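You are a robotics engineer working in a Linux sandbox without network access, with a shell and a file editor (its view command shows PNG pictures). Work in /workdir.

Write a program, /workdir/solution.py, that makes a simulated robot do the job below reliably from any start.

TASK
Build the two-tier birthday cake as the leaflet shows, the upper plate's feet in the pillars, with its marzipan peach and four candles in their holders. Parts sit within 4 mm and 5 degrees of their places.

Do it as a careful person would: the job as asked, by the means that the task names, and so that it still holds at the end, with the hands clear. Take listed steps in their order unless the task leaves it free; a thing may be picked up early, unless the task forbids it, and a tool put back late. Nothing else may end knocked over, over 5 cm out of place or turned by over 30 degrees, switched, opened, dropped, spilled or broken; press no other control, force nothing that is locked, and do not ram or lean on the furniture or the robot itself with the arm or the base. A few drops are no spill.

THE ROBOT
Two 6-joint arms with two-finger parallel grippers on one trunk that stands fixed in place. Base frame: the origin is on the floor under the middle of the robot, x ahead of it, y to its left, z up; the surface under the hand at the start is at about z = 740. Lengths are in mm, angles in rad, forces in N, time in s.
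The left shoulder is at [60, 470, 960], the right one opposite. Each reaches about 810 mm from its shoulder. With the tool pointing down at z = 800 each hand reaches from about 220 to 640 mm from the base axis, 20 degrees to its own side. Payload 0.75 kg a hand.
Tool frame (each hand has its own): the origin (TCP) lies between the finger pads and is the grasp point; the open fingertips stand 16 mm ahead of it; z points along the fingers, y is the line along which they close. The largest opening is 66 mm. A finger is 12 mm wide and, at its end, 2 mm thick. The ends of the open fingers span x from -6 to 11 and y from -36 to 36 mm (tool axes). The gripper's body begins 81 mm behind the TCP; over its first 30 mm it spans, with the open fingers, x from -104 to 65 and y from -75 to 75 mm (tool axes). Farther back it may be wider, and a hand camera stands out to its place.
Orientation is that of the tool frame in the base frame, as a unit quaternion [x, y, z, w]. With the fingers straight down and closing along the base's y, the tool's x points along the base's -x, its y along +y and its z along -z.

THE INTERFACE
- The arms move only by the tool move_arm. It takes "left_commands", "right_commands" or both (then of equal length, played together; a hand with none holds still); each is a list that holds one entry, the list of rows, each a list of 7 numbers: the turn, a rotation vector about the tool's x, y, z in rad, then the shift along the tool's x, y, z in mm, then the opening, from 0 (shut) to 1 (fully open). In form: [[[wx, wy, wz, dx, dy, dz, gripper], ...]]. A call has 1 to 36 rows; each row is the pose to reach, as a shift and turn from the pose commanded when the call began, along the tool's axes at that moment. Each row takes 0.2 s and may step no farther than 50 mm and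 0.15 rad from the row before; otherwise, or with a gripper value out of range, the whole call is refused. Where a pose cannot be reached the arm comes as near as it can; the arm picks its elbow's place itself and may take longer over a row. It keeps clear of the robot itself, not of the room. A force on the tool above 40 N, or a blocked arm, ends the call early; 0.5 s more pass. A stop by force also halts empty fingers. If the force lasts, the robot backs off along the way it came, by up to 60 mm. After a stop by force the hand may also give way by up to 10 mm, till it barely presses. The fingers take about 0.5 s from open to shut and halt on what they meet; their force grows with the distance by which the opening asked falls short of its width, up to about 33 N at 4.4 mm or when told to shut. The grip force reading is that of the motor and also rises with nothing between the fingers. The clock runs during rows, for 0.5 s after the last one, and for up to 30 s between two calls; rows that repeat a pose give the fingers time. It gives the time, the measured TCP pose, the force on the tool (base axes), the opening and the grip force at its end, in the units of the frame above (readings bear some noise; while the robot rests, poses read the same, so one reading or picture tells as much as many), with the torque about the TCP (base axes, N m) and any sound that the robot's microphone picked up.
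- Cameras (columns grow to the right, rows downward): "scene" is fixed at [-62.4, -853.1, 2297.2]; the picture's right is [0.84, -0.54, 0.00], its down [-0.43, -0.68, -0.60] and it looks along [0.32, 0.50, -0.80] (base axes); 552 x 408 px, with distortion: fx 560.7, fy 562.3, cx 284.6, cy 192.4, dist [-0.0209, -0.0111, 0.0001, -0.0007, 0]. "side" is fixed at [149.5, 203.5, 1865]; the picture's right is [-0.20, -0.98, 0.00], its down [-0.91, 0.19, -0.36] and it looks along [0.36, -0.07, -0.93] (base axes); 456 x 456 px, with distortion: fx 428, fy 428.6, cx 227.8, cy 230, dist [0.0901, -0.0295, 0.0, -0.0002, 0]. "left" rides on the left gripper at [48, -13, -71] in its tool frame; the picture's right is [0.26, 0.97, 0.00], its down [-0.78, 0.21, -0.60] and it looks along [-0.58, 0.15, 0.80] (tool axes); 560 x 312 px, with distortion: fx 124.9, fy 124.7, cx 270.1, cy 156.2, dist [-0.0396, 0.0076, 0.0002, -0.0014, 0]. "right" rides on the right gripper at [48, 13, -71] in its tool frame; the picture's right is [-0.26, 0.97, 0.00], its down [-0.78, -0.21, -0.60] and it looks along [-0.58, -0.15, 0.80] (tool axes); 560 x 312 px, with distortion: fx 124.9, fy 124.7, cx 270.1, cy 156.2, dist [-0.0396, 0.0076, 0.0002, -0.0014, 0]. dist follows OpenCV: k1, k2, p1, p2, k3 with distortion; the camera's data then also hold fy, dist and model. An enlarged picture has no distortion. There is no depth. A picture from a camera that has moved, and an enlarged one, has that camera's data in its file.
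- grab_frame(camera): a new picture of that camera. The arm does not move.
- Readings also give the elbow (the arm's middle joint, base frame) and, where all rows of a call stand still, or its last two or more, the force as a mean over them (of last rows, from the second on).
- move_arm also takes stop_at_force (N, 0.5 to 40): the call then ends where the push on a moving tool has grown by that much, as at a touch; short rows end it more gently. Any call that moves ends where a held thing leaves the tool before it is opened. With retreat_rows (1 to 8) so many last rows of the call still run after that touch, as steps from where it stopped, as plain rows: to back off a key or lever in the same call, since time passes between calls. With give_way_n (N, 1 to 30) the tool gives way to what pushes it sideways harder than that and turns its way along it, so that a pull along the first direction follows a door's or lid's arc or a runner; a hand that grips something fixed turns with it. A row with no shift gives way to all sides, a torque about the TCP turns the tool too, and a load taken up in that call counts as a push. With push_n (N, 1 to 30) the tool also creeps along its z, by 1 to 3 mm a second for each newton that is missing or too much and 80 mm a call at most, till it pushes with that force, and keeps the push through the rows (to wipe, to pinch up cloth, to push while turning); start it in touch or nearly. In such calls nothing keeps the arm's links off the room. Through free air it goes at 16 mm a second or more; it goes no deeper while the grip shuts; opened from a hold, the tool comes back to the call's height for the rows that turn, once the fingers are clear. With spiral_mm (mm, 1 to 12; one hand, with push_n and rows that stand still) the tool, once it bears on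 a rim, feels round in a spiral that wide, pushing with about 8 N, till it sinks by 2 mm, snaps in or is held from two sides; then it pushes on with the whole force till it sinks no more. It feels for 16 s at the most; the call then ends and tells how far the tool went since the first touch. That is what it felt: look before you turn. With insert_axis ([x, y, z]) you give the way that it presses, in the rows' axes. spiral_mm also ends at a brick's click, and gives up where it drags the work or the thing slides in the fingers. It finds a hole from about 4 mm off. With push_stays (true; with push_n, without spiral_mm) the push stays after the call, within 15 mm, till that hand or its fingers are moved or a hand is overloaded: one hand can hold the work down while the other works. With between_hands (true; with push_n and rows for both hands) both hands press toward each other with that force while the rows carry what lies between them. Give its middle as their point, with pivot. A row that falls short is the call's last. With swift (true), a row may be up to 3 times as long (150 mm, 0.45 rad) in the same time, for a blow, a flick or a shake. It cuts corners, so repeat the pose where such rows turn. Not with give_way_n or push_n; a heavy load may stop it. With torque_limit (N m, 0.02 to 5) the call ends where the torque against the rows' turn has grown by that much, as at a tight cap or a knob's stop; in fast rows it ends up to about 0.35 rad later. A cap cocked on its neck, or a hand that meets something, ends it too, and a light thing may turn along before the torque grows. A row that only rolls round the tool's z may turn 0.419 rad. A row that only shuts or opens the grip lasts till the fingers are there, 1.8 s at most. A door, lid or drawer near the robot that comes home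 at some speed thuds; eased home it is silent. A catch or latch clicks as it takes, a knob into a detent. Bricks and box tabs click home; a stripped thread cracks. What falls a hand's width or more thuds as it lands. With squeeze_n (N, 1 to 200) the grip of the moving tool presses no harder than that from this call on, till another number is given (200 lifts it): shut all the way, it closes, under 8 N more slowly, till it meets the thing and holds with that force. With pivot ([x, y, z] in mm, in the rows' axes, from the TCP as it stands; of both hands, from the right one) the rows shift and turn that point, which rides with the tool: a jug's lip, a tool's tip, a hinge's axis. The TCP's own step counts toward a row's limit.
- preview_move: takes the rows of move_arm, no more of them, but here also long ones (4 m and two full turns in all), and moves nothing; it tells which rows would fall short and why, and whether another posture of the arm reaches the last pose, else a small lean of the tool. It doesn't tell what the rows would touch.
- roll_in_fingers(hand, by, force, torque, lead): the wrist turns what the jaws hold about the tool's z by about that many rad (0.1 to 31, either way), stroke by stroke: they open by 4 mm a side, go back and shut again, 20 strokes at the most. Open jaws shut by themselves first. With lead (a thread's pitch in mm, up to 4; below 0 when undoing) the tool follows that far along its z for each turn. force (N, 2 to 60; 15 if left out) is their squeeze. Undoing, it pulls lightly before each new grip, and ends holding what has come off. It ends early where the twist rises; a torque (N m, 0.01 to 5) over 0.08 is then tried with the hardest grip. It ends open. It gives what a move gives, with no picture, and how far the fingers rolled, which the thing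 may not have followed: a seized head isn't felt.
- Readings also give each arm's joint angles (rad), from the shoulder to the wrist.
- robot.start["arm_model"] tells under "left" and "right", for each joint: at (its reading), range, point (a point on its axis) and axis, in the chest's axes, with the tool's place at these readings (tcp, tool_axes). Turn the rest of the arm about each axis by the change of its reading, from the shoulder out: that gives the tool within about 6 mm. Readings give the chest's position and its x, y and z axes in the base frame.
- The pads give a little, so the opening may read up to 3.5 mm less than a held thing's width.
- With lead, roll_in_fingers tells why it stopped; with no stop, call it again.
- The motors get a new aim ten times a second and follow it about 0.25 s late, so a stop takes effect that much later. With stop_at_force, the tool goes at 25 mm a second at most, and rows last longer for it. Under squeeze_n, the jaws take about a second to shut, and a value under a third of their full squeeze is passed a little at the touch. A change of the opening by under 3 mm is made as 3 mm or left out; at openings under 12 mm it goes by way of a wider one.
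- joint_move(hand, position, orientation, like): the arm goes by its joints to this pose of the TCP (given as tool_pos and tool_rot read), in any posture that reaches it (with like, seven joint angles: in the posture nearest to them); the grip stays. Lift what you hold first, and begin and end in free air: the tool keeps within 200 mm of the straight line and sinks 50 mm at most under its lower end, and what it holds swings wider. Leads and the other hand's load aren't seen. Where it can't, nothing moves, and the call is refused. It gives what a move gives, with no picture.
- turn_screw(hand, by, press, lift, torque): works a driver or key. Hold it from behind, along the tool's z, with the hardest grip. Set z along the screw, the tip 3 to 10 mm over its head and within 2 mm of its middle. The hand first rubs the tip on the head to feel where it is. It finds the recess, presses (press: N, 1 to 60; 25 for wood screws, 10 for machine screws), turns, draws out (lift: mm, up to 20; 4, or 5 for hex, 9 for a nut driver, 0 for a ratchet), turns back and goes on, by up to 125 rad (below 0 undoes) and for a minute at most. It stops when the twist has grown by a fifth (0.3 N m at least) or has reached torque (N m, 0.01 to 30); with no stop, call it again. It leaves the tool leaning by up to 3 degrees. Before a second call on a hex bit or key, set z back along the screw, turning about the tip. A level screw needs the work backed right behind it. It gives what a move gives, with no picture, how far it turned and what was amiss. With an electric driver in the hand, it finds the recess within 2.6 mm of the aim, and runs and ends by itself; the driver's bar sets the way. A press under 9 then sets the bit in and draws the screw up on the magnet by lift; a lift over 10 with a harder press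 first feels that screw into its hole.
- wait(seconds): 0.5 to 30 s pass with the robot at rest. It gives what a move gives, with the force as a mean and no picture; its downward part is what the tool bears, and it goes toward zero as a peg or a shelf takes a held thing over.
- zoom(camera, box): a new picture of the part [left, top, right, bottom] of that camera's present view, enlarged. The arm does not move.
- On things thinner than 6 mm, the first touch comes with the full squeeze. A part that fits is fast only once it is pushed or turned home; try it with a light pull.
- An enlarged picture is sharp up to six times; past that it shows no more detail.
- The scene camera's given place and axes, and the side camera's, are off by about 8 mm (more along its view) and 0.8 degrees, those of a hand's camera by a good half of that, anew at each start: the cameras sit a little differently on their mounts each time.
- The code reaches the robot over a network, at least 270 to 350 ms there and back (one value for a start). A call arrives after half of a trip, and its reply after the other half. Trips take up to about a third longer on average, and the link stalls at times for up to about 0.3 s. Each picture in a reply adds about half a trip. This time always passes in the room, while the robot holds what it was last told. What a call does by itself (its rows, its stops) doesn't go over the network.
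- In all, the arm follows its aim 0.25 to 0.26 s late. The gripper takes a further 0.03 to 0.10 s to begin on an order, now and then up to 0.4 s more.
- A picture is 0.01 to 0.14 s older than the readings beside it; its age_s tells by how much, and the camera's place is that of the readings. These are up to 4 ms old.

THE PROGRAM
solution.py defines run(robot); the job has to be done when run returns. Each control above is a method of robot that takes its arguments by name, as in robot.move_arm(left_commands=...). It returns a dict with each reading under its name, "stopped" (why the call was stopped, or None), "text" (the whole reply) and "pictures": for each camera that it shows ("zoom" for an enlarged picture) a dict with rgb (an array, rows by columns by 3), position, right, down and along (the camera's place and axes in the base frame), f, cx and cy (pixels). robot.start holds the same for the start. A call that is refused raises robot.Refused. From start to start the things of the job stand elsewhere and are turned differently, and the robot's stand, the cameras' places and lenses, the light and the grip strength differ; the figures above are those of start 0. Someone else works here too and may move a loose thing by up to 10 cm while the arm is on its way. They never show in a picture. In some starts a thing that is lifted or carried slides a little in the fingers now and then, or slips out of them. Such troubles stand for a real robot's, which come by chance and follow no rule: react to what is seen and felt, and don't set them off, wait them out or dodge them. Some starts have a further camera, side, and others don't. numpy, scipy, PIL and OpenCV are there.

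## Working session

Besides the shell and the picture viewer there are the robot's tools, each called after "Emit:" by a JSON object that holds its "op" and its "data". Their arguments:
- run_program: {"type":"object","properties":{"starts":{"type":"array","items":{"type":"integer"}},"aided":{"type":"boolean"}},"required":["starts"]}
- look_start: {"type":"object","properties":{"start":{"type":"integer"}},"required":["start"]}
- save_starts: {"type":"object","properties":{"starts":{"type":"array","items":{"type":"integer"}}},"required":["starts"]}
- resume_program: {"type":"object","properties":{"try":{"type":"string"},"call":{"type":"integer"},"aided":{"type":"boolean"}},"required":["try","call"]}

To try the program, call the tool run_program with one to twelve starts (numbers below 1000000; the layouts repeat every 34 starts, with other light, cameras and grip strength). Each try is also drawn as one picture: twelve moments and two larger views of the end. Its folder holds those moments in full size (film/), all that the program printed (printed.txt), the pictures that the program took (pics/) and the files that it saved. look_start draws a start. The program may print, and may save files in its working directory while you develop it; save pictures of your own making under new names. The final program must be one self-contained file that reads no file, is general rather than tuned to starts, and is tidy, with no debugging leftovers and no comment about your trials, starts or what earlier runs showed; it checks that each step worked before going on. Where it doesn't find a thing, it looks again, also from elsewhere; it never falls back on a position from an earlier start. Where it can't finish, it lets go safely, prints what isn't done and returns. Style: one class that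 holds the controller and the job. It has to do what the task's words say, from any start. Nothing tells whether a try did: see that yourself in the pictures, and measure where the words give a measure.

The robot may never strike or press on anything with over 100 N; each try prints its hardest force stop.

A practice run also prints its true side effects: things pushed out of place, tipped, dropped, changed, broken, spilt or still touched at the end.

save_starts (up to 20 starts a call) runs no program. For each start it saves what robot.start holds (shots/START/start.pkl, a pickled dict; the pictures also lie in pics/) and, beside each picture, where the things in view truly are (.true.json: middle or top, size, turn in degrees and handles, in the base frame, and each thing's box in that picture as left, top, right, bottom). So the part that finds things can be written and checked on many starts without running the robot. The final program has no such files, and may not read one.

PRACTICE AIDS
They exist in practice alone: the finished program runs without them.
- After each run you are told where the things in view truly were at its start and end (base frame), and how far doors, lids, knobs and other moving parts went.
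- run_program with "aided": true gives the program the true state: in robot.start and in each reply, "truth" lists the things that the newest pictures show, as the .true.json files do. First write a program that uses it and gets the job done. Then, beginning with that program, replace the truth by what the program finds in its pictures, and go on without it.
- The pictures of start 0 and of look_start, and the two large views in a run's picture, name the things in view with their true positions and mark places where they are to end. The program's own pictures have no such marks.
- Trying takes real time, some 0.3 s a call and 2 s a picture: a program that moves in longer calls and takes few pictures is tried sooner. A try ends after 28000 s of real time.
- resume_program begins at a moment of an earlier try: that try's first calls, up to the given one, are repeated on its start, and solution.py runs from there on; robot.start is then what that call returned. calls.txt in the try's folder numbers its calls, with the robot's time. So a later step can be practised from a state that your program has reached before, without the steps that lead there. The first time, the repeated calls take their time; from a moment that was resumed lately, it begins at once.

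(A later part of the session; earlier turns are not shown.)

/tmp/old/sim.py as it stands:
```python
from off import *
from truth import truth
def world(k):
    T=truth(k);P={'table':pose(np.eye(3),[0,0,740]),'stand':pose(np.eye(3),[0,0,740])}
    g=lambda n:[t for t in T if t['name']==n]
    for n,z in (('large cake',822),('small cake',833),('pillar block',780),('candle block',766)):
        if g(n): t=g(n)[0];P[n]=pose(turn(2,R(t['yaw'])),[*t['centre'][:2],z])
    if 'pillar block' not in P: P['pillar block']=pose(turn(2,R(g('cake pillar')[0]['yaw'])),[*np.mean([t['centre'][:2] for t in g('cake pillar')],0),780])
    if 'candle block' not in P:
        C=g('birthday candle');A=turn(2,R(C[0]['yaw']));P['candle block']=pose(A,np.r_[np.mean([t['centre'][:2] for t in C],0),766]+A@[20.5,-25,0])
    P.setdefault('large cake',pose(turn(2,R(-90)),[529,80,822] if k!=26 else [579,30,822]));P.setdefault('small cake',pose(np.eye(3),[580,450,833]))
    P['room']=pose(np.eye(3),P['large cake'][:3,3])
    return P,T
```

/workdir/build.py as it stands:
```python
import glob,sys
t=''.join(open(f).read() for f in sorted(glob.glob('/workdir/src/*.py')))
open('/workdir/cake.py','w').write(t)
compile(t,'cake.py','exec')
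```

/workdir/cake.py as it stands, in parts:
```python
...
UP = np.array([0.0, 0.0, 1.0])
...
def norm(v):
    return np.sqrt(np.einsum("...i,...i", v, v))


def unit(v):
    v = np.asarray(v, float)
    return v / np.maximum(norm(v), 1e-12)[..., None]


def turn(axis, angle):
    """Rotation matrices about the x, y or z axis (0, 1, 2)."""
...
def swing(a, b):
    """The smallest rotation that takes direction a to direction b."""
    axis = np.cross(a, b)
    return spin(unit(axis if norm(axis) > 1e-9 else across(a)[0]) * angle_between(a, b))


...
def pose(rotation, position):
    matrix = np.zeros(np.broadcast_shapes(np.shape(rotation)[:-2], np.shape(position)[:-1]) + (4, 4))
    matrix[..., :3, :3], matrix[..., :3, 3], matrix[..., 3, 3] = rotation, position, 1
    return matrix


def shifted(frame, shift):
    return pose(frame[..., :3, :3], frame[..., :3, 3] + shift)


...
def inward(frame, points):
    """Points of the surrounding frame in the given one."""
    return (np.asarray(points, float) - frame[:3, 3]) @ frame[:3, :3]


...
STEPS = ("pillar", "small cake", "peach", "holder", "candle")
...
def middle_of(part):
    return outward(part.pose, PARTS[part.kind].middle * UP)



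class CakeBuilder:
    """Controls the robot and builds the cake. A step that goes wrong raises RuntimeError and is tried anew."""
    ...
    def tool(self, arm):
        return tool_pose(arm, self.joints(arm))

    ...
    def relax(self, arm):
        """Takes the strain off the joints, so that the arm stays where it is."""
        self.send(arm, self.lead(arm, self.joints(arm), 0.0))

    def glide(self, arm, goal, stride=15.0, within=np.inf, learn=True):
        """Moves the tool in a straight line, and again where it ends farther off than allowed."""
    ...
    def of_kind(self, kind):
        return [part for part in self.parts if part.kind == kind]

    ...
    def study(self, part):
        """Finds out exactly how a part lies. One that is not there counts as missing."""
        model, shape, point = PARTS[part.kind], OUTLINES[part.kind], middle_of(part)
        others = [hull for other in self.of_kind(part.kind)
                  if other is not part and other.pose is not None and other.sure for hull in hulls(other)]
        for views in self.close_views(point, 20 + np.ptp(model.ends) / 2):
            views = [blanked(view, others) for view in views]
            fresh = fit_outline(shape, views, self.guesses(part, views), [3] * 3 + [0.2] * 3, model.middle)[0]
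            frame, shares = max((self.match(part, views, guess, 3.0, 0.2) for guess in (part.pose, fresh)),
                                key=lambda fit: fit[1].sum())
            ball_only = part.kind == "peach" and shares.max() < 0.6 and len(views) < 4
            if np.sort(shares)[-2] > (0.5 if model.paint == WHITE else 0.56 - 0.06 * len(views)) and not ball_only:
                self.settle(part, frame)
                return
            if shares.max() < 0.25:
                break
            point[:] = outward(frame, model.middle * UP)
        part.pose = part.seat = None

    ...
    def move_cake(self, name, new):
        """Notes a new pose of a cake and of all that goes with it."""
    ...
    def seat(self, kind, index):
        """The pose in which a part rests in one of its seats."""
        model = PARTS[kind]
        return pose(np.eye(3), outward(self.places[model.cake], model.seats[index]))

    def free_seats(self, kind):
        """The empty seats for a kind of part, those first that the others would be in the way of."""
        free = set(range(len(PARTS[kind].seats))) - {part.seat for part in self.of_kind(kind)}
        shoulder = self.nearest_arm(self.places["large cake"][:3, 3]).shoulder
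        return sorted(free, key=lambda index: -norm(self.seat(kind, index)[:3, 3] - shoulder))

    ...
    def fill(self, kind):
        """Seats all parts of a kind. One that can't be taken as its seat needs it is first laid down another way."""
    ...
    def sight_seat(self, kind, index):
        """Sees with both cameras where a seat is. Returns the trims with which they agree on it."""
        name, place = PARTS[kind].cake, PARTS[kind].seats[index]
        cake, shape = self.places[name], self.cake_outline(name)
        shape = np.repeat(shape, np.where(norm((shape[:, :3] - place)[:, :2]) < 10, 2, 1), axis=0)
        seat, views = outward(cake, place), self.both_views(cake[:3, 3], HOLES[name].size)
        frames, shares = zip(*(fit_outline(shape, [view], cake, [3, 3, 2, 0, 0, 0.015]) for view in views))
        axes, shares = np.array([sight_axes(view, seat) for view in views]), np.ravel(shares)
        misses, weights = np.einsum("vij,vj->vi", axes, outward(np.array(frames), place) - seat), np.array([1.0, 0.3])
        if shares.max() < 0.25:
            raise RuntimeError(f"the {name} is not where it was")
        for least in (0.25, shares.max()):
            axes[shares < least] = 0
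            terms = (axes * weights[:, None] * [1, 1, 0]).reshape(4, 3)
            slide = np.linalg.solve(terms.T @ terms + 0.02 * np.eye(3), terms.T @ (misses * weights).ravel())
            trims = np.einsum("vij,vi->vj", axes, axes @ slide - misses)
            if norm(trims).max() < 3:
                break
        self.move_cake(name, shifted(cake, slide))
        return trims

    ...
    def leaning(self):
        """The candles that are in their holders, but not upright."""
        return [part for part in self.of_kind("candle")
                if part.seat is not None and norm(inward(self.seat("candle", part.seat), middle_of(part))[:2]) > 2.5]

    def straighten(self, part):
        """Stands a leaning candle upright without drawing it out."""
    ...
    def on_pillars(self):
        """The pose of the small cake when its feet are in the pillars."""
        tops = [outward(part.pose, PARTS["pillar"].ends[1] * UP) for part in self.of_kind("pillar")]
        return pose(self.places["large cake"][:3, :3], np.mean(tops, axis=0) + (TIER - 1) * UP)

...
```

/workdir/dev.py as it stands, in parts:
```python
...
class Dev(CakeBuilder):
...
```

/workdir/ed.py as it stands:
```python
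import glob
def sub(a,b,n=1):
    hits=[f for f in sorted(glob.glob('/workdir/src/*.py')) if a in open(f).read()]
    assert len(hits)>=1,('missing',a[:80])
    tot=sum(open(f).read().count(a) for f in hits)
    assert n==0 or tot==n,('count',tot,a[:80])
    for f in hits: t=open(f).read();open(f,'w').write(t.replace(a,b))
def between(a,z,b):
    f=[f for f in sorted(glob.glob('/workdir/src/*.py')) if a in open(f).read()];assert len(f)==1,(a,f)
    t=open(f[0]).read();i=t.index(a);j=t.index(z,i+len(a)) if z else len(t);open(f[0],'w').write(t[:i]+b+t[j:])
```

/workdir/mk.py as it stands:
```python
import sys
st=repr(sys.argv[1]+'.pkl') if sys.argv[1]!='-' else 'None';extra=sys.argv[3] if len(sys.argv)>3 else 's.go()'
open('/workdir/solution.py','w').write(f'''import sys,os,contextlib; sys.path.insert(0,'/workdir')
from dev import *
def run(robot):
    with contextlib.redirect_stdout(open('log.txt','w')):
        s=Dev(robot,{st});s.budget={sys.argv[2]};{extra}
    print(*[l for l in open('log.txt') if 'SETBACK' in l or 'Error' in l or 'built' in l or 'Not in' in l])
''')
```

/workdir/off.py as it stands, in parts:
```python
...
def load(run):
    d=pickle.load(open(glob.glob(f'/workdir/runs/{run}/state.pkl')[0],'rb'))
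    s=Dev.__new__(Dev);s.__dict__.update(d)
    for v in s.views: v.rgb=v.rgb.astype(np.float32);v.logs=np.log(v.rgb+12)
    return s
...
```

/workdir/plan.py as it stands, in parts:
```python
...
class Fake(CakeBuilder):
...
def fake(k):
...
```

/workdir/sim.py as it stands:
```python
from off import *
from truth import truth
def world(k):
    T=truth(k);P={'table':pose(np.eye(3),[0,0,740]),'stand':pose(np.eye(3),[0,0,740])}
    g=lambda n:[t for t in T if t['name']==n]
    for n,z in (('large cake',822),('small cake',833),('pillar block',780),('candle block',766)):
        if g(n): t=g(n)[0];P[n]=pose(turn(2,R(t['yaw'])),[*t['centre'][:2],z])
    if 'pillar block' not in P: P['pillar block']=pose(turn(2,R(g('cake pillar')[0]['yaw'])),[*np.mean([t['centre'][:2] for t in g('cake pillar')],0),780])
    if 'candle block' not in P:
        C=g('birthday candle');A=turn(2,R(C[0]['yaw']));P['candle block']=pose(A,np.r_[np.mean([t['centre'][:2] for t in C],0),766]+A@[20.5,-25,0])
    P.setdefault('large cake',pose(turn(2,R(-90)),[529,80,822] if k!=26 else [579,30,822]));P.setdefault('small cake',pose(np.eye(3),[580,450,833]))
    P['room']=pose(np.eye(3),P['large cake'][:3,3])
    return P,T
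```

```bash
cd /workdir; python3 - <<'E'
from ed import *
sub('''        if shares.max() < 0.25:
            raise RuntimeError(f"the {name} is not where it was")
        for least in''','''        for least in''')
sub('''                break
        self.move_cake(name, shifted(cake, slide))''','''                break
        if shares.max() < 0.25 + 0.02 * norm(slide):
            raise RuntimeError(f"the {name} is not where it was")
        self.move_cake(name, shifted(cake, slide))''')
E
python3 build.py
cat > plan2.py <<'E'
from plan import *
Fake.inspect=lambda s,n:None
for k in map(int,sys.argv[1:]):
    s=fake(k);t0=time.time()
    try:
        s.fill('pillar');s.places['small cake']=s.on_pillars()
        for kind in STEPS[2:]: s.fill(kind)
        s.out+=' |'
        for p in s.of_kind('candle'):
            i=p.seat;F=s.seat('candle',i);p.pose=F@pose(turn(2,np.random.uniform(0,6.3))@turn(1,0.1),np.zeros(3))
            assert s.leaning()
            try: s.straighten(p)
            except RuntimeError as e: s.out+=f' FAIL {e}'
            p.pose,p.seat,p.sure=F,i,True
    except RuntimeError as e: s.out+=f' FAIL {e}'
    print(k,s.out,round(time.time()-t0),flush=True)
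E
nproc; free -g; (for g in "0 3" "30 33" "1 4" "20 27"; do timeout 550 python3 plan2.py $g & done; wait)
```

```text
2
               total        used        free      shared  buff/cache   available
Mem:               3           0           3           0           0           3
Swap:              0           0           0
1  piL4.6 piL4.6 piL4.6 piL4.6 peR3.7 hoR3.6(0.5) hoR4.1 hoR0.5w31 hoL4.2 hoR3.4 caR4.5 caR4.5 caR4.5 caR4.5 | caL3.5 caR3.7 caL3.7 caR3.7 93
0  piL4.6 piL4.6 piL4.6 piL4.6 peR4.5 hoR0.9 hoL3.7(0.4) hoR4.4 hoR0.9 hoL4.3 hoR0.7 hoL4.2 caR4.2 caR4.5 caR3.9 caR4.5 | caR3.6 caL3.0 caL3.7 caL3.8 95
20  piL4.6 piL4.6 piL4.6 piL4.6 peR0.8 peL4.6 hoR0.9 hoL4.0 hoR4.2 hoR0.9 hoL4.2 hoR0.7(0.5) caR4.5 caR4.5 caR4.4 caR4.5 | caL3.4 caL3.7 caL3.7 caL3.7 110
30  piL4.6 piL4.6 piL4.6 piL4.6 PUSH[  0. -60.] peR0.7 peR4.6 hoR3.6(0.6) hoR4.4 hoR0.9 hoL4.3 hoR4.4 caR4.5 caR4.5 caR4.5 caR4.5 | caL3.1 caR3.7 caL3.8 caL3.7 156
3  piL4.6 piL4.6 piL4.6 piL4.6 peR3.3 hoR3.6(0.5) hoR4.4 hoL3.7 hoR4.2 caR4.5 caR4.5 caR4.5 caR4.5 | caR3.0 caR3.7 caL3.7 caL3.7 80
4  piL4.6 piL4.6 piL4.6 piL4.6 peR4.6 hoR0.9 hoL3.9 hoR4.4 hoR0.3w5 hoL4.4 hoR0.2w31 hoR4.2 caR4.5 caR4.5 caR4.4 caR4.5 | caL3.3 caL3.7 caL3.7 caL3.7 99
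27  piL4.6 piL4.6 piL4.6 piL4.6 peR4.5 hoR3.6(0.5) hoR4.3 hoR0.8 hoL4.3 hoR4.1 caR4.5 caR4.5 caR4.5 caR4.5 | caR3.0 caL3.6 caL3.7 caL3.7 85
33  piL4.6 piL4.6 piL4.6 piL4.6 peR4.6 hoR3.6(0.6) hoR4.4 hoR0.7 hoL4.2 hoR3.3 caR4.5 caR4.5 caR4.5 caR4.5 | caL3.3 caR3.8 caL3.7 caL3.8 55
```

```bash
cd /workdir; cat >> dev.py <<'E'
def leans(s,table):
    k=table.get(int(os.getcwd().split('start')[-1]));rel=CakeBuilder.release;ins=CakeBuilder.insert
    def release(self,arm,*a):
        if arm.load.kind=='candle' and sys._getframe(2).f_code.co_name=='insert':
            d=turn(2,np.random.uniform(0,6.3))[:,0];F=s.tool(arm)@arm.load.pose;s.p('LEAN',d)
            G=pose(swing(UP,unit(UP+0.12*d))@F[:3,:3],F[:3,3]-1.5*UP-0.5*d);s.glide(arm,G@np.linalg.inv(arm.load.pose),learn=False);s.relax(arm)
        rel(self,arm,*a)
    def insert(self,arm,*a):
        p=arm.load.part;ins(self,arm,*a)
        if p.kind=='candle' and len(s.free_seats('candle')) in(0,2): p.pose=shifted(s.seat('candle',p.seat),3*turn(2,np.random.uniform(0,6.3))[:,0]);s.p('FAKE LEAN')
    if k=='B': CakeBuilder.release=release
    if k=='A': CakeBuilder.insert=insert
    def straighten(self,p): s.p('STRAIGHTEN',p.seat,inward(s.seat('candle',p.seat),middle_of(p)));CakeBuilder.straighten(self,p);s.p(' after',p.seat,p.seat is not None and inward(s.seat('candle',p.seat),middle_of(p)))
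    Dev.straighten=straighten
E
python3 mk.py - 14 "moves(s,{129:'L'});leans(s,{140:'B',141:'B',142:'B',143:'A',144:'A'});s.go()"; cp -r src src_060; cat solution.py
```

```text
import sys,os,contextlib; sys.path.insert(0,'/workdir')
from dev import *
def run(robot):
    with contextlib.redirect_stdout(open('log.txt','w')):
        s=Dev(robot,None);s.budget=14;moves(s,{129:'L'});leans(s,{140:'B',141:'B',142:'B',143:'A',144:'A'});s.go()
    print(*[l for l in open('log.txt') if 'SETBACK' in l or 'Error' in l or 'built' in l or 'Not in' in l])
```

Emit:
{"op": "run_program", "data": {"starts": [129,132,135,140,141,142,143,144,145,146,147,148]}}

```text
start 129: the program ran to its end; ended at 1804 s after 1344 calls; force stops 0; side effects: none; picture: runs/060_start129/film.png
truly, at the start (base frame, mm): cake pillar middle [406.0, 277.0, 803.0], turned -109.0 degrees; cake pillar middle [390.0, 230.0, 803.0], turned -109.0 degrees; cake pillar middle [453.0, 261.0, 803.0], turned -109.0 degrees; cake pillar middle [437.0, 213.0, 803.0], turned -109.0 degrees; small cake middle [618.0, 416.0, 804.0], turned -96.0 degrees; candle holder middle [389.0, -102.0, 748.0], turned -60.0 degrees; birthday candle middle [509.0, -163.0, 776.0], turned -90.0 degrees; candle holder middle [560.0, -296.0, 748.0], turned 35.0 degrees; birthday candle middle [509.0, -208.0, 776.0], turned -90.0 degrees; candle holder middle [436.0, -302.0, 763.0], turned -5.0 degrees; birthday candle middle [509.0, -253.0, 776.0], turned -90.0 degrees; candle holder middle [403.0, -268.0, 748.0], turned -8.0 degrees; birthday candle middle [509.0, -298.0, 776.0], turned -90.0 degrees; marzipan peach middle [599.0, -319.0, 749.0], turned 130.0 degrees; pillar block middle [421.0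, 245.0, 760.0], turned -109.0 degrees; large cake middle [529.0, 30.0, 781.0], turned -90.0 degrees
truly, at the end (base frame, mm): cake pillar middle [487.0, -13.0, 815.0], turned -75.0 degrees; cake pillar middle [487.0, 72.0, 815.0], turned -75.0 degrees; cake pillar middle [572.0, 73.0, 815.0], turned -64.0 degrees; cake pillar middle [572.0, -13.0, 815.0], turned 153.0 degrees; small cake middle [530.0, 30.0, 891.0], turned -90.0 degrees; candle holder middle [531.0, -1.0, 917.0], turned 145.0 degrees; birthday candle middle [562.0, 30.0, 952.0], turned -61.0 degrees; candle holder middle [531.0, 61.0, 917.0], turned -21.0 degrees; birthday candle middle [531.0, 0.0, 952.0], turned -78.0 degrees; candle holder middle [500.0, 29.0, 917.0], turned -13.0 degrees; birthday candle middle [531.0, 61.0, 952.0], turned -45.0 degrees; candle holder middle [562.0, 30.0, 917.0], turned -24.0 degrees; birthday candle middle [500.0, 30.0, 952.0], turned 154.0 degrees; marzipan peach middle [530.0, 30.0, 923.0], turned 13.0 degrees; pillar block middle [420.0, 246.0, 760.0], turned -109.0 degrees; candle block middle [483.0, -250.0, 753.0], turned -90.0 degrees
#301 v62 SETBACK RuntimeError('the large cake is not where it was') ['fill', 'insert', 'sight_seat']
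 The cake is built.

start 132: the program ran to its end; ended at 3177 s after 2237 calls; force stops 0; side effects: none; picture: runs/060_start132/film.png
truly, at the start (base frame, mm): cake pillar middle [416.0, 248.0, 803.0], turned -69.0 degrees; cake pillar middle [434.0, 201.0, 803.0], turned -69.0 degrees; cake pillar middle [463.0, 266.0, 803.0], turned -69.0 degrees; cake pillar middle [481.0, 219.0, 803.0], turned -69.0 degrees; small cake middle [617.0, 359.0, 804.0], turned -92.0 degrees; candle holder middle [467.0, -424.0, 748.0], turned -29.0 degrees; birthday candle middle [525.0, -153.0, 776.0], turned -89.0 degrees; candle holder middle [501.0, -393.0, 748.0], turned -16.0 degrees; birthday candle middle [526.0, -198.0, 776.0], turned -89.0 degrees; candle holder middle [398.0, -336.0, 748.0], turned -70.0 degrees; birthday candle middle [527.0, -243.0, 776.0], turned -89.0 degrees; candle holder middle [438.0, -329.0, 747.0], turned -87.0 degrees; birthday candle middle [528.0, -288.0, 776.0], turned -89.0 degrees; marzipan peach middle [623.0, -55.0, 749.0], turned 88.0 degrees; pillar block middle [448.0, 234.0, 760.0], turned -69.0 degrees; large cake middle [529.0, 30.0, 781.0], turned -90.0 degrees
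truly, at the end (base frame, mm): cake pillar middle [518.0, -18.0, 815.0], turned -19.0 degrees; cake pillar middle [356.0, 7.0, 751.0], turned -22.0 degrees; cake pillar middle [600.0, -5.0, 815.0], turned 9.0 degrees; cake pillar middle [587.0, 79.0, 815.0], turned -21.0 degrees; small cake middle [617.0, 359.0, 804.0], turned -92.0 degrees; candle holder middle [467.0, -424.0, 748.0], turned -29.0 degrees; birthday candle middle [525.0, -153.0, 776.0], turned -89.0 degrees; candle holder middle [501.0, -393.0, 748.0], turned -16.0 degrees; birthday candle middle [526.0, -198.0, 776.0], turned -89.0 degrees; candle holder middle [398.0, -336.0, 748.0], turned -70.0 degrees; birthday candle middle [527.0, -243.0, 776.0], turned -89.0 degrees; candle holder middle [438.0, -329.0, 747.0], turned -87.0 degrees; birthday candle middle [528.0, -288.0, 776.0], turned -89.0 degrees; marzipan peach middle [629.0, -65.0, 749.0], turned 110.0 degrees; large cake middle [552.0, 30.0, 781.0], turned -81.0 degrees; pillar block middle [446.0, 234.0, 760.0], turned -68.0 degrees
#442 v92 SETBACK RuntimeError('the pillar is not home in its seat') ['fill', 'insert']
 #738 v153 SETBACK RuntimeError('the pillar does not go into its seat') ['fill', 'insert']
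 #773 v157 SETBACK RuntimeError('the large cake is not where it was') ['fill', 'insert', 'sight_seat']
 #834 v169 SETBACK RuntimeError('the pillar does not go into its seat') ['fill', 'insert']
 #1133 v224 SETBACK RuntimeError('the pillar does not go into its seat') ['fill', 'insert']
 #1204 v236 SETBACK RuntimeError('the pillar does not go into its seat') ['fill', 'insert']
 #1269 v246 SETBACK RuntimeError('the right arm would not move: it found no way there; nothing moved') ['fill', 'insert', 'line_up', 'glide', 'step', 'send', 'send', 'send', 'send']
 #1559 v301 SETBACK RuntimeError('the pillar does not go into its seat') ['fill', 'insert']
 #1624 v313 SETBACK RuntimeError('the pillar does not go into its seat') ['fill', 'insert']
 #1876 v359 SETBACK RuntimeError('the pillar does not go into its seat') ['fill', 'insert']
 #1927 v367 SETBACK RuntimeError('the right arm cannot follow the line') ['fill', 'insert', 'line_up', 'glide']
 #1984 v372 SETBACK RuntimeError('the pillar does not lie as it did') ['fill', 'fetch', 'pick']
 #2219 v422 SETBACK RuntimeError('no hand can get at the pillar') ['fill', 'fetch', 'shove']
 #2237 v424 SETBACK RuntimeError('no hand can get at the pillar') ['fill', 'fetch', 'shove']

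start 135: the program ran to its end; ended at 1594 s after 1249 calls; force stops 0; side effects: none; picture: runs/060_start135/film.png
truly, at the start (base frame, mm): cake pillar middle [564.0, 239.0, 803.0], turned -57.0 degrees; cake pillar middle [591.0, 197.0, 803.0], turned -57.0 degrees; cake pillar middle [606.0, 266.0, 803.0], turned -57.0 degrees; cake pillar middle [633.0, 224.0, 803.0], turned -57.0 degrees; small cake middle [481.0, 415.0, 804.0], turned -110.0 degrees; candle holder middle [435.0, -431.0, 748.0], turned 110.0 degrees; birthday candle middle [524.0, -181.0, 776.0], turned -92.0 degrees; candle holder middle [574.0, -147.0, 748.0], turned -156.0 degrees; birthday candle middle [522.0, -226.0, 776.0], turned -92.0 degrees; candle holder middle [388.0, -282.0, 748.0], turned -76.0 degrees; birthday candle middle [521.0, -271.0, 776.0], turned -92.0 degrees; candle holder middle [596.0, -201.0, 748.0], turned 19.0 degrees; birthday candle middle [519.0, -316.0, 776.0], turned -92.0 degrees; marzipan peach middle [315.0, -213.0, 749.0], turned 0.0 degrees; large cake middle [529.0, 30.0, 781.0], turned -90.0 degrees; pillar block middle [598.0, 232.0, 760.0], turned -57.0 degrees
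truly, at the end (base frame, mm): cake pillar middle [571.0, -13.0, 815.0], turned -84.0 degrees; cake pillar middle [486.0, -13.0, 815.0], turned -81.0 degrees; cake pillar middle [571.0, 73.0, 815.0], turned -145.0 degrees; cake pillar middle [486.0, 72.0, 815.0], turned -95.0 degrees; small cake middle [529.0, 30.0, 891.0], turned 180.0 degrees; candle holder middle [561.0, 30.0, 917.0], turned 175.0 degrees; birthday candle middle [561.0, 30.0, 952.0], turned -60.0 degrees; candle holder middle [498.0, 30.0, 917.0], turned 117.0 degrees; birthday candle middle [530.0, -1.0, 952.0], turned -68.0 degrees; candle holder middle [529.0, 0.0, 917.0], turned 147.0 degrees; birthday candle middle [530.0, 61.0, 952.0], turned -51.0 degrees; candle holder middle [530.0, 61.0, 917.0], turned -58.0 degrees; birthday candle middle [498.0, 30.0, 952.0], turned -175.0 degrees; marzipan peach middle [529.0, 31.0, 923.0], turned -63.0 degrees; wooden riser middle [482.0, 416.0, 763.0], turned -110.0 degrees; candle block middle [496.0, -268.0, 753.0], turned -92.0 degrees
The cake is built.

start 140: the program ran to its end; ended at 1906 s after 1401 calls; force stops 0; side effects: none; picture: runs/060_start140/film.png
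truly, at the start (base frame, mm): cake pillar middle [430.0, 341.0, 803.0], turned -124.0 degrees; cake pillar middle [402.0, 299.0, 803.0], turned -124.0 degrees; cake pillar middle [471.0, 313.0, 803.0], turned -124.0 degrees; cake pillar middle [443.0, 271.0, 803.0], turned -124.0 degrees; small cake middle [662.0, 294.0, 804.0], turned -87.0 degrees; candle holder middle [533.0, -289.0, 748.0], turned -74.0 degrees; birthday candle middle [456.0, -90.0, 776.0], turned -75.0 degrees; candle holder middle [424.0, -282.0, 748.0], turned -177.0 degrees; birthday candle middle [468.0, -134.0, 776.0], turned -75.0 degrees; candle holder middle [569.0, -339.0, 748.0], turned -137.0 degrees; birthday candle middle [480.0, -177.0, 776.0], turned -75.0 degrees; candle holder middle [398.0, -329.0, 748.0], turned -15.0 degrees; birthday candle middle [491.0, -221.0, 776.0], turned -75.0 degrees; marzipan peach middle [536.0, -387.0, 749.0], turned -35.0 degrees; candle block middle [455.0, -181.0, 753.0], turned -75.0 degrees; large cake middle [529.0, 80.0, 781.0], turned -90.0 degrees
truly, at the end (base frame, mm): cake pillar middle [571.0, 122.0, 815.0], turned -87.0 degrees; cake pillar middle [487.0, 38.0, 815.0], turned -78.0 degrees; cake pillar middle [571.0, 37.0, 815.0], turned -87.0 degrees; cake pillar middle [487.0, 123.0, 815.0], turned -112.0 degrees; small cake middle [528.0, 81.0, 891.0], turned -91.0 degrees; candle holder middle [498.0, 81.0, 917.0], turned 39.0 degrees; birthday candle middle [559.0, 81.0, 952.0], turned -9.0 degrees; candle holder middle [529.0, 111.0, 917.0], turned 73.0 degrees; birthday candle middle [528.0, 49.0, 952.0], turned -55.0 degrees; candle holder middle [559.0, 80.0, 917.0], turned 26.0 degrees; birthday candle middle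 [529.0, 111.0, 952.0], turned -39.0 degrees; candle holder middle [528.0, 49.0, 917.0], turned -178.0 degrees; birthday candle middle [498.0, 81.0, 952.0], turned -48.0 degrees; marzipan peach middle [528.0, 80.0, 923.0], turned -169.0 degrees; pillar block middle [436.0, 306.0, 760.0], turned -124.0 degrees; candle block middle [456.0, -184.0, 753.0], turned -74.0 degrees
The cake is built.

start 141: the program ran to its end; ended at 1912 s after 1490 calls; force stops 0; side effects: none; picture: runs/060_start141/film.png
truly, at the start (base frame, mm): cake pillar middle [505.0, 402.0, 803.0], turned -105.0 degrees; cake pillar middle [492.0, 353.0, 803.0], turned -105.0 degrees; cake pillar middle [554.0, 389.0, 803.0], turned -105.0 degrees; cake pillar middle [541.0, 341.0, 803.0], turned -105.0 degrees; small cake middle [491.0, 524.0, 804.0], turned -92.0 degrees; candle holder middle [421.0, -250.0, 748.0], turned -75.0 degrees; birthday candle middle [526.0, -7.0, 776.0], turned -69.0 degrees; candle holder middle [372.0, 204.0, 748.0], turned 39.0 degrees; birthday candle middle [542.0, -49.0, 776.0], turned -69.0 degrees; candle holder middle [367.0, -118.0, 748.0], turned 66.0 degrees; birthday candle middle [557.0, -91.0, 776.0], turned -69.0 degrees; candle holder middle [442.0, 15.0, 755.0], turned -134.0 degrees; birthday candle middle [573.0, -133.0, 776.0], turned -69.0 degrees; marzipan peach middle [367.0, 152.0, 749.0], turned 12.0 degrees; large cake middle [529.0, 180.0, 781.0], turned -90.0 degrees; candle block middle [533.0, -97.0, 753.0], turned -69.0 degrees
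truly, at the end (base frame, mm): cake pillar middle [571.0, 138.0, 815.0], turned -157.0 degrees; cake pillar middle [486.0, 137.0, 815.0], turned -161.0 degrees; cake pillar middle [571.0, 222.0, 815.0], turned 179.0 degrees; cake pillar middle [486.0, 222.0, 815.0], turned -170.0 degrees; small cake middle [528.0, 180.0, 891.0], turned -90.0 degrees; candle holder middle [527.0, 211.0, 917.0], turned -25.0 degrees; birthday candle middle [559.0, 180.0, 952.0], turned -154.0 degrees; candle holder middle [559.0, 180.0, 917.0], turned -41.0 degrees; birthday candle middle [528.0, 149.0, 952.0], turned -120.0 degrees; candle holder middle [528.0, 149.0, 917.0], turned 169.0 degrees; birthday candle middle [527.0, 211.0, 952.0], turned -122.0 degrees; candle holder middle [497.0, 180.0, 917.0], turned 42.0 degrees; birthday candle middle [497.0, 181.0, 952.0], turned -148.0 degrees; marzipan peach middle [528.0, 180.0, 923.0], turned 84.0 degrees; pillar block middle [523.0, 371.0, 760.0], turned -105.0 degrees; wooden riser middle [491.0, 524.0, 763.0], turned -92.0 degrees
The cake is built.

start 142: the program ran to its end; ended at 1812 s after 1441 calls; force stops 0; side effects: none; picture: runs/060_start142/film.png
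truly, at the start (base frame, mm): cake pillar middle [462.0, 284.0, 803.0], turned -111.0 degrees; cake pillar middle [444.0, 237.0, 803.0], turned -111.0 degrees; cake pillar middle [509.0, 266.0, 803.0], turned -111.0 degrees; cake pillar middle [491.0, 220.0, 803.0], turned -111.0 degrees; small cake middle [705.0, 378.0, 804.0], turned -67.0 degrees; candle holder middle [490.0, -173.0, 747.0], turned 15.0 degrees; birthday candle middle [590.0, -139.0, 776.0], turned -94.0 degrees; candle holder middle [542.0, -416.0, 748.0], turned 127.0 degrees; candle holder middle [638.0, -321.0, 748.0], turned 166.0 degrees; candle holder middle [435.0, -336.0, 748.0], turned 173.0 degrees; marzipan peach middle [497.0, -58.0, 754.0], turned -67.0 degrees; pillar block middle [476.0, 252.0, 760.0], turned -111.0 degrees; large cake middle [579.0, 30.0, 781.0], turned -90.0 degrees; peach wedge middle [523.0, -755.0, 751.0], turned 0.0 degrees; peach wedge middle [523.0, -810.0, 751.0], turned 4.0 degrees; peach wedge middle [523.0, -865.0, 751.0], turned -6.0 degrees
truly, at the end (base frame, mm): cake pillar middle [622.0, 72.0, 815.0], turned -48.0 degrees; cake pillar middle [536.0, -13.0, 815.0], turned -62.0 degrees; cake pillar middle [621.0, -13.0, 815.0], turned -38.0 degrees; cake pillar middle [536.0, 73.0, 815.0], turned -99.0 degrees; small cake middle [578.0, 29.0, 891.0], turned -90.0 degrees; candle holder middle [579.0, 60.0, 917.0], turned -142.0 degrees; birthday candle middle [609.0, 29.0, 952.0], turned -84.0 degrees; candle holder middle [609.0, 29.0, 917.0], turned 48.0 degrees; birthday candle middle [579.0, -2.0, 952.0], turned -84.0 degrees; candle holder middle [548.0, 30.0, 917.0], turned 127.0 degrees; birthday candle middle [579.0, 60.0, 952.0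], turned -71.0 degrees; candle holder middle [579.0, -2.0, 917.0], turned 166.0 degrees; birthday candle middle [548.0, 30.0, 952.0], turned -58.0 degrees; marzipan peach middle [578.0, 29.0, 923.0], turned -156.0 degrees; pillar block middle [476.0, 253.0, 760.0], turned -110.0 degrees; candle block middle [560.0, -225.0, 753.0], turned -94.0 degrees
The cake is built.

start 143: the program ran to its end; ended at 1890 s after 1446 calls; force stops 0; side effects: none; picture: runs/060_start143/film.png
truly, at the start (base frame, mm): cake pillar middle [520.0, 250.0, 803.0], turned -88.0 degrees; cake pillar middle [521.0, 200.0, 803.0], turned -88.0 degrees; cake pillar middle [570.0, 252.0, 803.0], turned -88.0 degrees; cake pillar middle [571.0, 202.0, 803.0], turned -88.0 degrees; small cake middle [629.0, 400.0, 804.0], turned -128.0 degrees; candle holder middle [434.0, -16.0, 748.0], turned 12.0 degrees; birthday candle middle [625.0, -156.0, 776.0], turned -106.0 degrees; candle holder middle [404.0, -103.0, 748.0], turned -66.0 degrees; birthday candle middle [612.0, -199.0, 776.0], turned -106.0 degrees; candle holder middle [559.0, -119.0, 763.0], turned -50.0 degrees; birthday candle middle [599.0, -242.0, 776.0], turned -106.0 degrees; candle holder middle [575.0, -428.0, 748.0], turned 132.0 degrees; birthday candle middle [587.0, -286.0, 776.0], turned -106.0 degrees; marzipan peach middle [468.0, -389.0, 749.0], turned 12.0 degrees; pillar block middle [546.0, 226.0, 760.0], turned -88.0 degrees; large cake middle [579.0, 30.0, 781.0], turned -90.0 degrees
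truly, at the end (base frame, mm): cake pillar middle [537.0, 72.0, 815.0], turned -98.0 degrees; cake pillar middle [621.0, -13.0, 815.0], turned -115.0 degrees; cake pillar middle [537.0, -13.0, 815.0], turned -86.0 degrees; cake pillar middle [622.0, 72.0, 815.0], turned -166.0 degrees; small cake middle [579.0, 28.0, 891.0], turned 180.0 degrees; candle holder middle [579.0, -3.0, 917.0], turned 139.0 degrees; birthday candle middle [549.0, 28.0, 952.0], turned -147.0 degrees; candle holder middle [611.0, 28.0, 917.0], turned -10.0 degrees; birthday candle middle [611.0, 28.0, 952.0], turned -84.0 degrees; candle holder middle [549.0, 28.0, 917.0], turned -97.0 degrees; birthday candle middle [579.0, -3.0, 952.0], turned -84.0 degrees; candle holder middle [580.0, 59.0, 917.0], turned -4.0 degrees; birthday candle middle [580.0, 59.0, 952.0], turned -75.0 degrees; marzipan peach middle [580.0, 28.0, 923.0], turned -30.0 degrees; pillar block middle [544.0, 228.0, 760.0], turned -88.0 degrees; wooden riser middle [630.0, 399.0, 763.0], turned -128.0 degrees
#766 v125 SETBACK RuntimeError('the holder does not go into its seat') ['fill', 'insert']
 The cake is built.

start 144: the program ran to its end; ended at 1930 s after 1408 calls; force stops 0; side effects: none; picture: runs/060_start144/film.png
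truly, at the start (base frame, mm): cake pillar middle [529.0, 338.0, 803.0], turned -89.0 degrees; cake pillar middle [530.0, 288.0, 803.0], turned -89.0 degrees; cake pillar middle [579.0, 339.0, 803.0], turned -89.0 degrees; cake pillar middle [580.0, 289.0, 803.0], turned -89.0 degrees; small cake middle [467.0, 525.0, 804.0], turned -63.0 degrees; candle holder middle [410.0, -55.0, 748.0], turned 70.0 degrees; birthday candle middle [509.0, -63.0, 776.0], turned -90.0 degrees; candle holder middle [350.0, 81.0, 748.0], turned 48.0 degrees; birthday candle middle [509.0, -108.0, 776.0], turned -90.0 degrees; candle holder middle [374.0, -29.0, 748.0], turned -55.0 degrees; birthday candle middle [509.0, -153.0, 776.0], turned -90.0 degrees; candle holder middle [384.0, -136.0, 748.0], turned 5.0 degrees; birthday candle middle [509.0, -198.0, 776.0], turned -90.0 degrees; marzipan peach middle [591.0, -168.0, 749.0], turned 159.0 degrees; candle block middle [484.0, -150.0, 753.0], turned -90.0 degrees; large cake middle [529.0, 130.0, 781.0], turned -90.0 degrees
truly, at the end (base frame, mm): cake pillar middle [486.0, 172.0, 815.0], turned -90.0 degrees; cake pillar middle [571.0, 88.0, 815.0], turned -90.0 degrees; cake pillar middle [486.0, 88.0, 815.0], turned -93.0 degrees; cake pillar middle [571.0, 173.0, 815.0], turned -87.0 degrees; small cake middle [528.0, 131.0, 891.0], turned -90.0 degrees; candle holder middle [497.0, 131.0, 917.0], turned 111.0 degrees; birthday candle middle [560.0, 131.0, 952.0], turned -167.0 degrees; candle holder middle [528.0, 162.0, 917.0], turned -18.0 degrees; birthday candle middle [528.0, 162.0, 952.0], turned -159.0 degrees; candle holder middle [560.0, 131.0, 917.0], turned -35.0 degrees; birthday candle middle [528.0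, 101.0, 952.0], turned -67.0 degrees; candle holder middle [528.0, 101.0, 917.0], turned 138.0 degrees; birthday candle middle [497.0, 132.0, 952.0], turned 1.0 degrees; marzipan peach middle [528.0, 132.0, 923.0], turned 149.0 degrees; wooden riser middle [468.0, 526.0, 763.0], turned -62.0 degrees; pillar block middle [554.0, 313.0, 760.0], turned -89.0 degrees
The cake is built.

start 145: the program ran to its end; ended at 1643 s after 1224 calls; force stops 0; side effects: none; picture: runs/060_start145/film.png
truly, at the start (base frame, mm): cake pillar middle [444.0, 308.0, 803.0], turned -69.0 degrees; cake pillar middle [462.0, 262.0, 803.0], turned -69.0 degrees; cake pillar middle [490.0, 326.0, 803.0], turned -69.0 degrees; cake pillar middle [508.0, 279.0, 803.0], turned -69.0 degrees; small cake middle [591.0, 474.0, 804.0], turned -79.0 degrees; candle holder middle [528.0, -306.0, 763.0], turned 36.0 degrees; birthday candle middle [530.0, -140.0, 776.0], turned -99.0 degrees; candle holder middle [588.0, -136.0, 748.0], turned -54.0 degrees; birthday candle middle [523.0, -184.0, 776.0], turned -99.0 degrees; candle holder middle [389.0, 2.0, 748.0], turned -117.0 degrees; birthday candle middle [517.0, -229.0, 776.0], turned -99.0 degrees; candle holder middle [537.0, -57.0, 748.0], turned -5.0 degrees; birthday candle middle [510.0, -273.0, 776.0], turned -99.0 degrees; marzipan peach middle [376.0, -315.0, 749.0], turned -89.0 degrees; pillar block middle [476.0, 294.0, 760.0], turned -69.0 degrees; large cake middle [529.0, 80.0, 781.0], turned -90.0 degrees
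truly, at the end (base frame, mm): cake pillar middle [487.0, 38.0, 815.0], turned -40.0 degrees; cake pillar middle [487.0, 122.0, 815.0], turned -69.0 degrees; cake pillar middle [572.0, 38.0, 815.0], turned -47.0 degrees; cake pillar middle [572.0, 123.0, 815.0], turned -45.0 degrees; small cake middle [530.0, 80.0, 891.0], turned -90.0 degrees; candle holder middle [531.0, 111.0, 917.0], turned -115.0 degrees; birthday candle middle [561.0, 79.0, 952.0], turned -66.0 degrees; candle holder middle [499.0, 80.0, 917.0], turned 144.0 degrees; birthday candle middle [530.0, 50.0, 952.0], turned -67.0 degrees; candle holder middle [561.0, 79.0, 917.0], turned -1.0 degrees; birthday candle middle [531.0, 110.0, 952.0], turned -34.0 degrees; candle holder middle [530.0, 50.0, 917.0], turned 143.0 degrees; birthday candle middle [499.0, 80.0, 952.0], turned 163.0 degrees; marzipan peach middle [530.0, 80.0, 923.0], turned -144.0 degrees; pillar block middle [476.0, 294.0, 760.0], turned -68.0 degrees; candle block middle [491.0, -224.0, 753.0], turned -100.0 degrees
The cake is built.

start 146: the program ran to its end; ended at 1812 s after 1310 calls; force stops 0; side effects: none; picture: runs/060_start146/film.png
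truly, at the start (base frame, mm): cake pillar middle [363.0, 294.0, 803.0], turned -92.0 degrees; cake pillar middle [362.0, 244.0, 803.0], turned -92.0 degrees; cake pillar middle [413.0, 292.0, 803.0], turned -92.0 degrees; cake pillar middle [412.0, 242.0, 803.0], turned -92.0 degrees; small cake middle [515.0, 447.0, 804.0], turned -58.0 degrees; candle holder middle [576.0, -192.0, 748.0], turned -8.0 degrees; birthday candle middle [475.0, -122.0, 776.0], turned -85.0 degrees; candle holder middle [369.0, -63.0, 748.0], turned 54.0 degrees; birthday candle middle [479.0, -167.0, 776.0], turned -85.0 degrees; candle holder middle [624.0, -59.0, 748.0], turned -95.0 degrees; birthday candle middle [482.0, -212.0, 776.0], turned -85.0 degrees; candle holder middle [365.0, 60.0, 748.0], turned 160.0 degrees; birthday candle middle [486.0, -257.0, 776.0], turned -85.0 degrees; marzipan peach middle [655.0, -159.0, 761.0], turned 167.0 degrees; peach wedge middle [473.0, -760.0, 751.0], turned 4.0 degrees; peach wedge middle [473.0, -815.0, 751.0], turned -6.0 degrees
truly, at the end (base frame, mm): cake pillar middle [486.0, 123.0, 815.0], turned 110.0 degrees; cake pillar middle [571.0, 38.0, 815.0], turned 148.0 degrees; cake pillar middle [487.0, 38.0, 815.0], turned 97.0 degrees; cake pillar middle [571.0, 122.0, 815.0], turned 163.0 degrees; small cake middle [530.0, 80.0, 891.0], turned -89.0 degrees; candle holder middle [530.0, 111.0, 917.0], turned -27.0 degrees; birthday candle middle [560.0, 80.0, 952.0], turned -46.0 degrees; candle holder middle [530.0, 49.0, 917.0], turned 157.0 degrees; birthday candle middle [530.0, 49.0, 952.0], turned -58.0 degrees; candle holder middle [499.0, 80.0, 917.0], turned 132.0 degrees; birthday candle middle [530.0,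 111.0, 952.0], turned -35.0 degrees; candle holder middle [560.0, 80.0, 917.0], turned 18.0 degrees; birthday candle middle [499.0, 80.0, 952.0], turned -162.0 degrees; marzipan peach middle [530.0, 80.0, 923.0], turned 118.0 degrees; pillar block middle [386.0, 268.0, 760.0], turned -92.0 degrees; wooden riser middle [516.0, 448.0, 763.0], turned -58.0 degrees
The cake is built.

start 147: the program ran to its end; ended at 1829 s after 1350 calls; force stops 0; side effects: none; picture: runs/060_start147/film.png
truly, at the start (base frame, mm): cake pillar middle [442.0, 304.0, 803.0], turned -95.0 degrees; cake pillar middle [438.0, 254.0, 803.0], turned -95.0 degrees; cake pillar middle [492.0, 300.0, 803.0], turned -95.0 degrees; cake pillar middle [488.0, 250.0, 803.0], turned -95.0 degrees; small cake middle [407.0, 451.0, 804.0], turned -66.0 degrees; candle holder middle [486.0, -353.0, 748.0], turned -28.0 degrees; birthday candle middle [509.0, -112.0, 776.0], turned -90.0 degrees; candle holder middle [591.0, -258.0, 747.0], turned -133.0 degrees; birthday candle middle [509.0, -157.0, 776.0], turned -90.0 degrees; candle holder middle [613.0, -177.0, 748.0], turned 68.0 degrees; birthday candle middle [509.0, -202.0, 776.0], turned -90.0 degrees; candle holder middle [419.0, -269.0, 748.0], turned -132.0 degrees; birthday candle middle [509.0, -247.0, 776.0], turned -90.0 degrees; marzipan peach middle [621.0, -283.0, 749.0], turned -99.0 degrees; pillar block middle [465.0, 277.0, 760.0], turned -95.0 degrees; candle block middle [484.0, -200.0, 753.0], turned -90.0 degrees
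truly, at the end (base frame, mm): cake pillar middle [487.0, 37.0, 815.0], turned -68.0 degrees; cake pillar middle [486.0, 122.0, 815.0], turned -93.0 degrees; cake pillar middle [572.0, 37.0, 815.0], turned -62.0 degrees; cake pillar middle [572.0, 123.0, 815.0], turned -65.0 degrees; small cake middle [529.0, 80.0, 891.0], turned -180.0 degrees; candle holder middle [560.0, 80.0, 917.0], turned 14.0 degrees; birthday candle middle [561.0, 80.0, 952.0], turned -24.0 degrees; candle holder middle [529.0, 111.0, 917.0], turned -159.0 degrees; birthday candle middle [530.0, 48.0, 952.0], turned -66.0 degrees; candle holder middle [498.0, 79.0, 917.0], turned 10.0 degrees; birthday candle middle [530.0, 111.0, 952.0], turned -48.0 degrees; candle holder middle [530.0, 48.0, 917.0], turned 169.0 degrees; birthday candle middle [498.0, 79.0, 952.0], turned -162.0 degrees; marzipan peach middle [529.0, 80.0, 923.0], turned 167.0 degrees; wooden riser middle [408.0, 453.0, 763.0], turned -67.0 degrees; pillar block middle [463.0, 278.0, 760.0], turned -95.0 degrees
The cake is built.

start 148: the program ran to its end; ended at 1728 s after 1330 calls; force stops 0; side effects: none; picture: runs/060_start148/film.png
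truly, at the start (base frame, mm): cake pillar middle [420.0, 392.0, 803.0], turned -91.0 degrees; cake pillar middle [419.0, 342.0, 803.0], turned -91.0 degrees; cake pillar middle [470.0, 391.0, 803.0], turned -91.0 degrees; cake pillar middle [469.0, 341.0, 803.0], turned -91.0 degrees; small cake middle [519.0, 535.0, 804.0], turned -74.0 degrees; candle holder middle [365.0, 242.0, 748.0], turned 18.0 degrees; birthday candle middle [525.0, -24.0, 776.0], turned -87.0 degrees; candle holder middle [380.0, 194.0, 748.0], turned -73.0 degrees; birthday candle middle [528.0, -69.0, 776.0], turned -87.0 degrees; candle holder middle [362.0, -78.0, 748.0], turned -140.0 degrees; birthday candle middle [530.0, -114.0, 776.0], turned -87.0 degrees; candle holder middle [597.0, -49.0, 748.0], turned -41.0 degrees; birthday candle middle [532.0, -159.0, 776.0], turned -87.0 degrees; marzipan peach middle [535.0, -256.0, 749.0], turned -100.0 degrees; large cake middle [529.0, 180.0, 781.0], turned -90.0 degrees; pillar block middle [444.0, 367.0, 760.0], turned -91.0 degrees
truly, at the end (base frame, mm): cake pillar middle [572.0, 223.0, 815.0], turned -93.0 degrees; cake pillar middle [487.0, 138.0, 815.0], turned -102.0 degrees; cake pillar middle [572.0, 138.0, 815.0], turned -113.0 degrees; cake pillar middle [487.0, 223.0, 815.0], turned -125.0 degrees; small cake middle [530.0, 181.0, 891.0], turned -90.0 degrees; candle holder middle [561.0, 181.0, 917.0], turned -34.0 degrees; birthday candle middle [561.0, 181.0, 952.0], turned -162.0 degrees; candle holder middle [530.0, 150.0, 917.0], turned 144.0 degrees; birthday candle middle [530.0, 150.0, 952.0], turned -127.0 degrees; candle holder middle [530.0, 212.0, 917.0], turned 8.0 degrees; birthday candle middle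 [499.0, 182.0, 952.0], turned -32.0 degrees; candle holder middle [499.0, 181.0, 917.0], turned 160.0 degrees; birthday candle middle [530.0, 212.0, 952.0], turned -157.0 degrees; marzipan peach middle [530.0, 181.0, 923.0], turned -31.0 degrees; pillar block middle [443.0, 367.0, 760.0], turned -91.0 degrees; wooden riser middle [521.0, 536.0, 763.0], turned -74.0 degrees
The cake is built.
```

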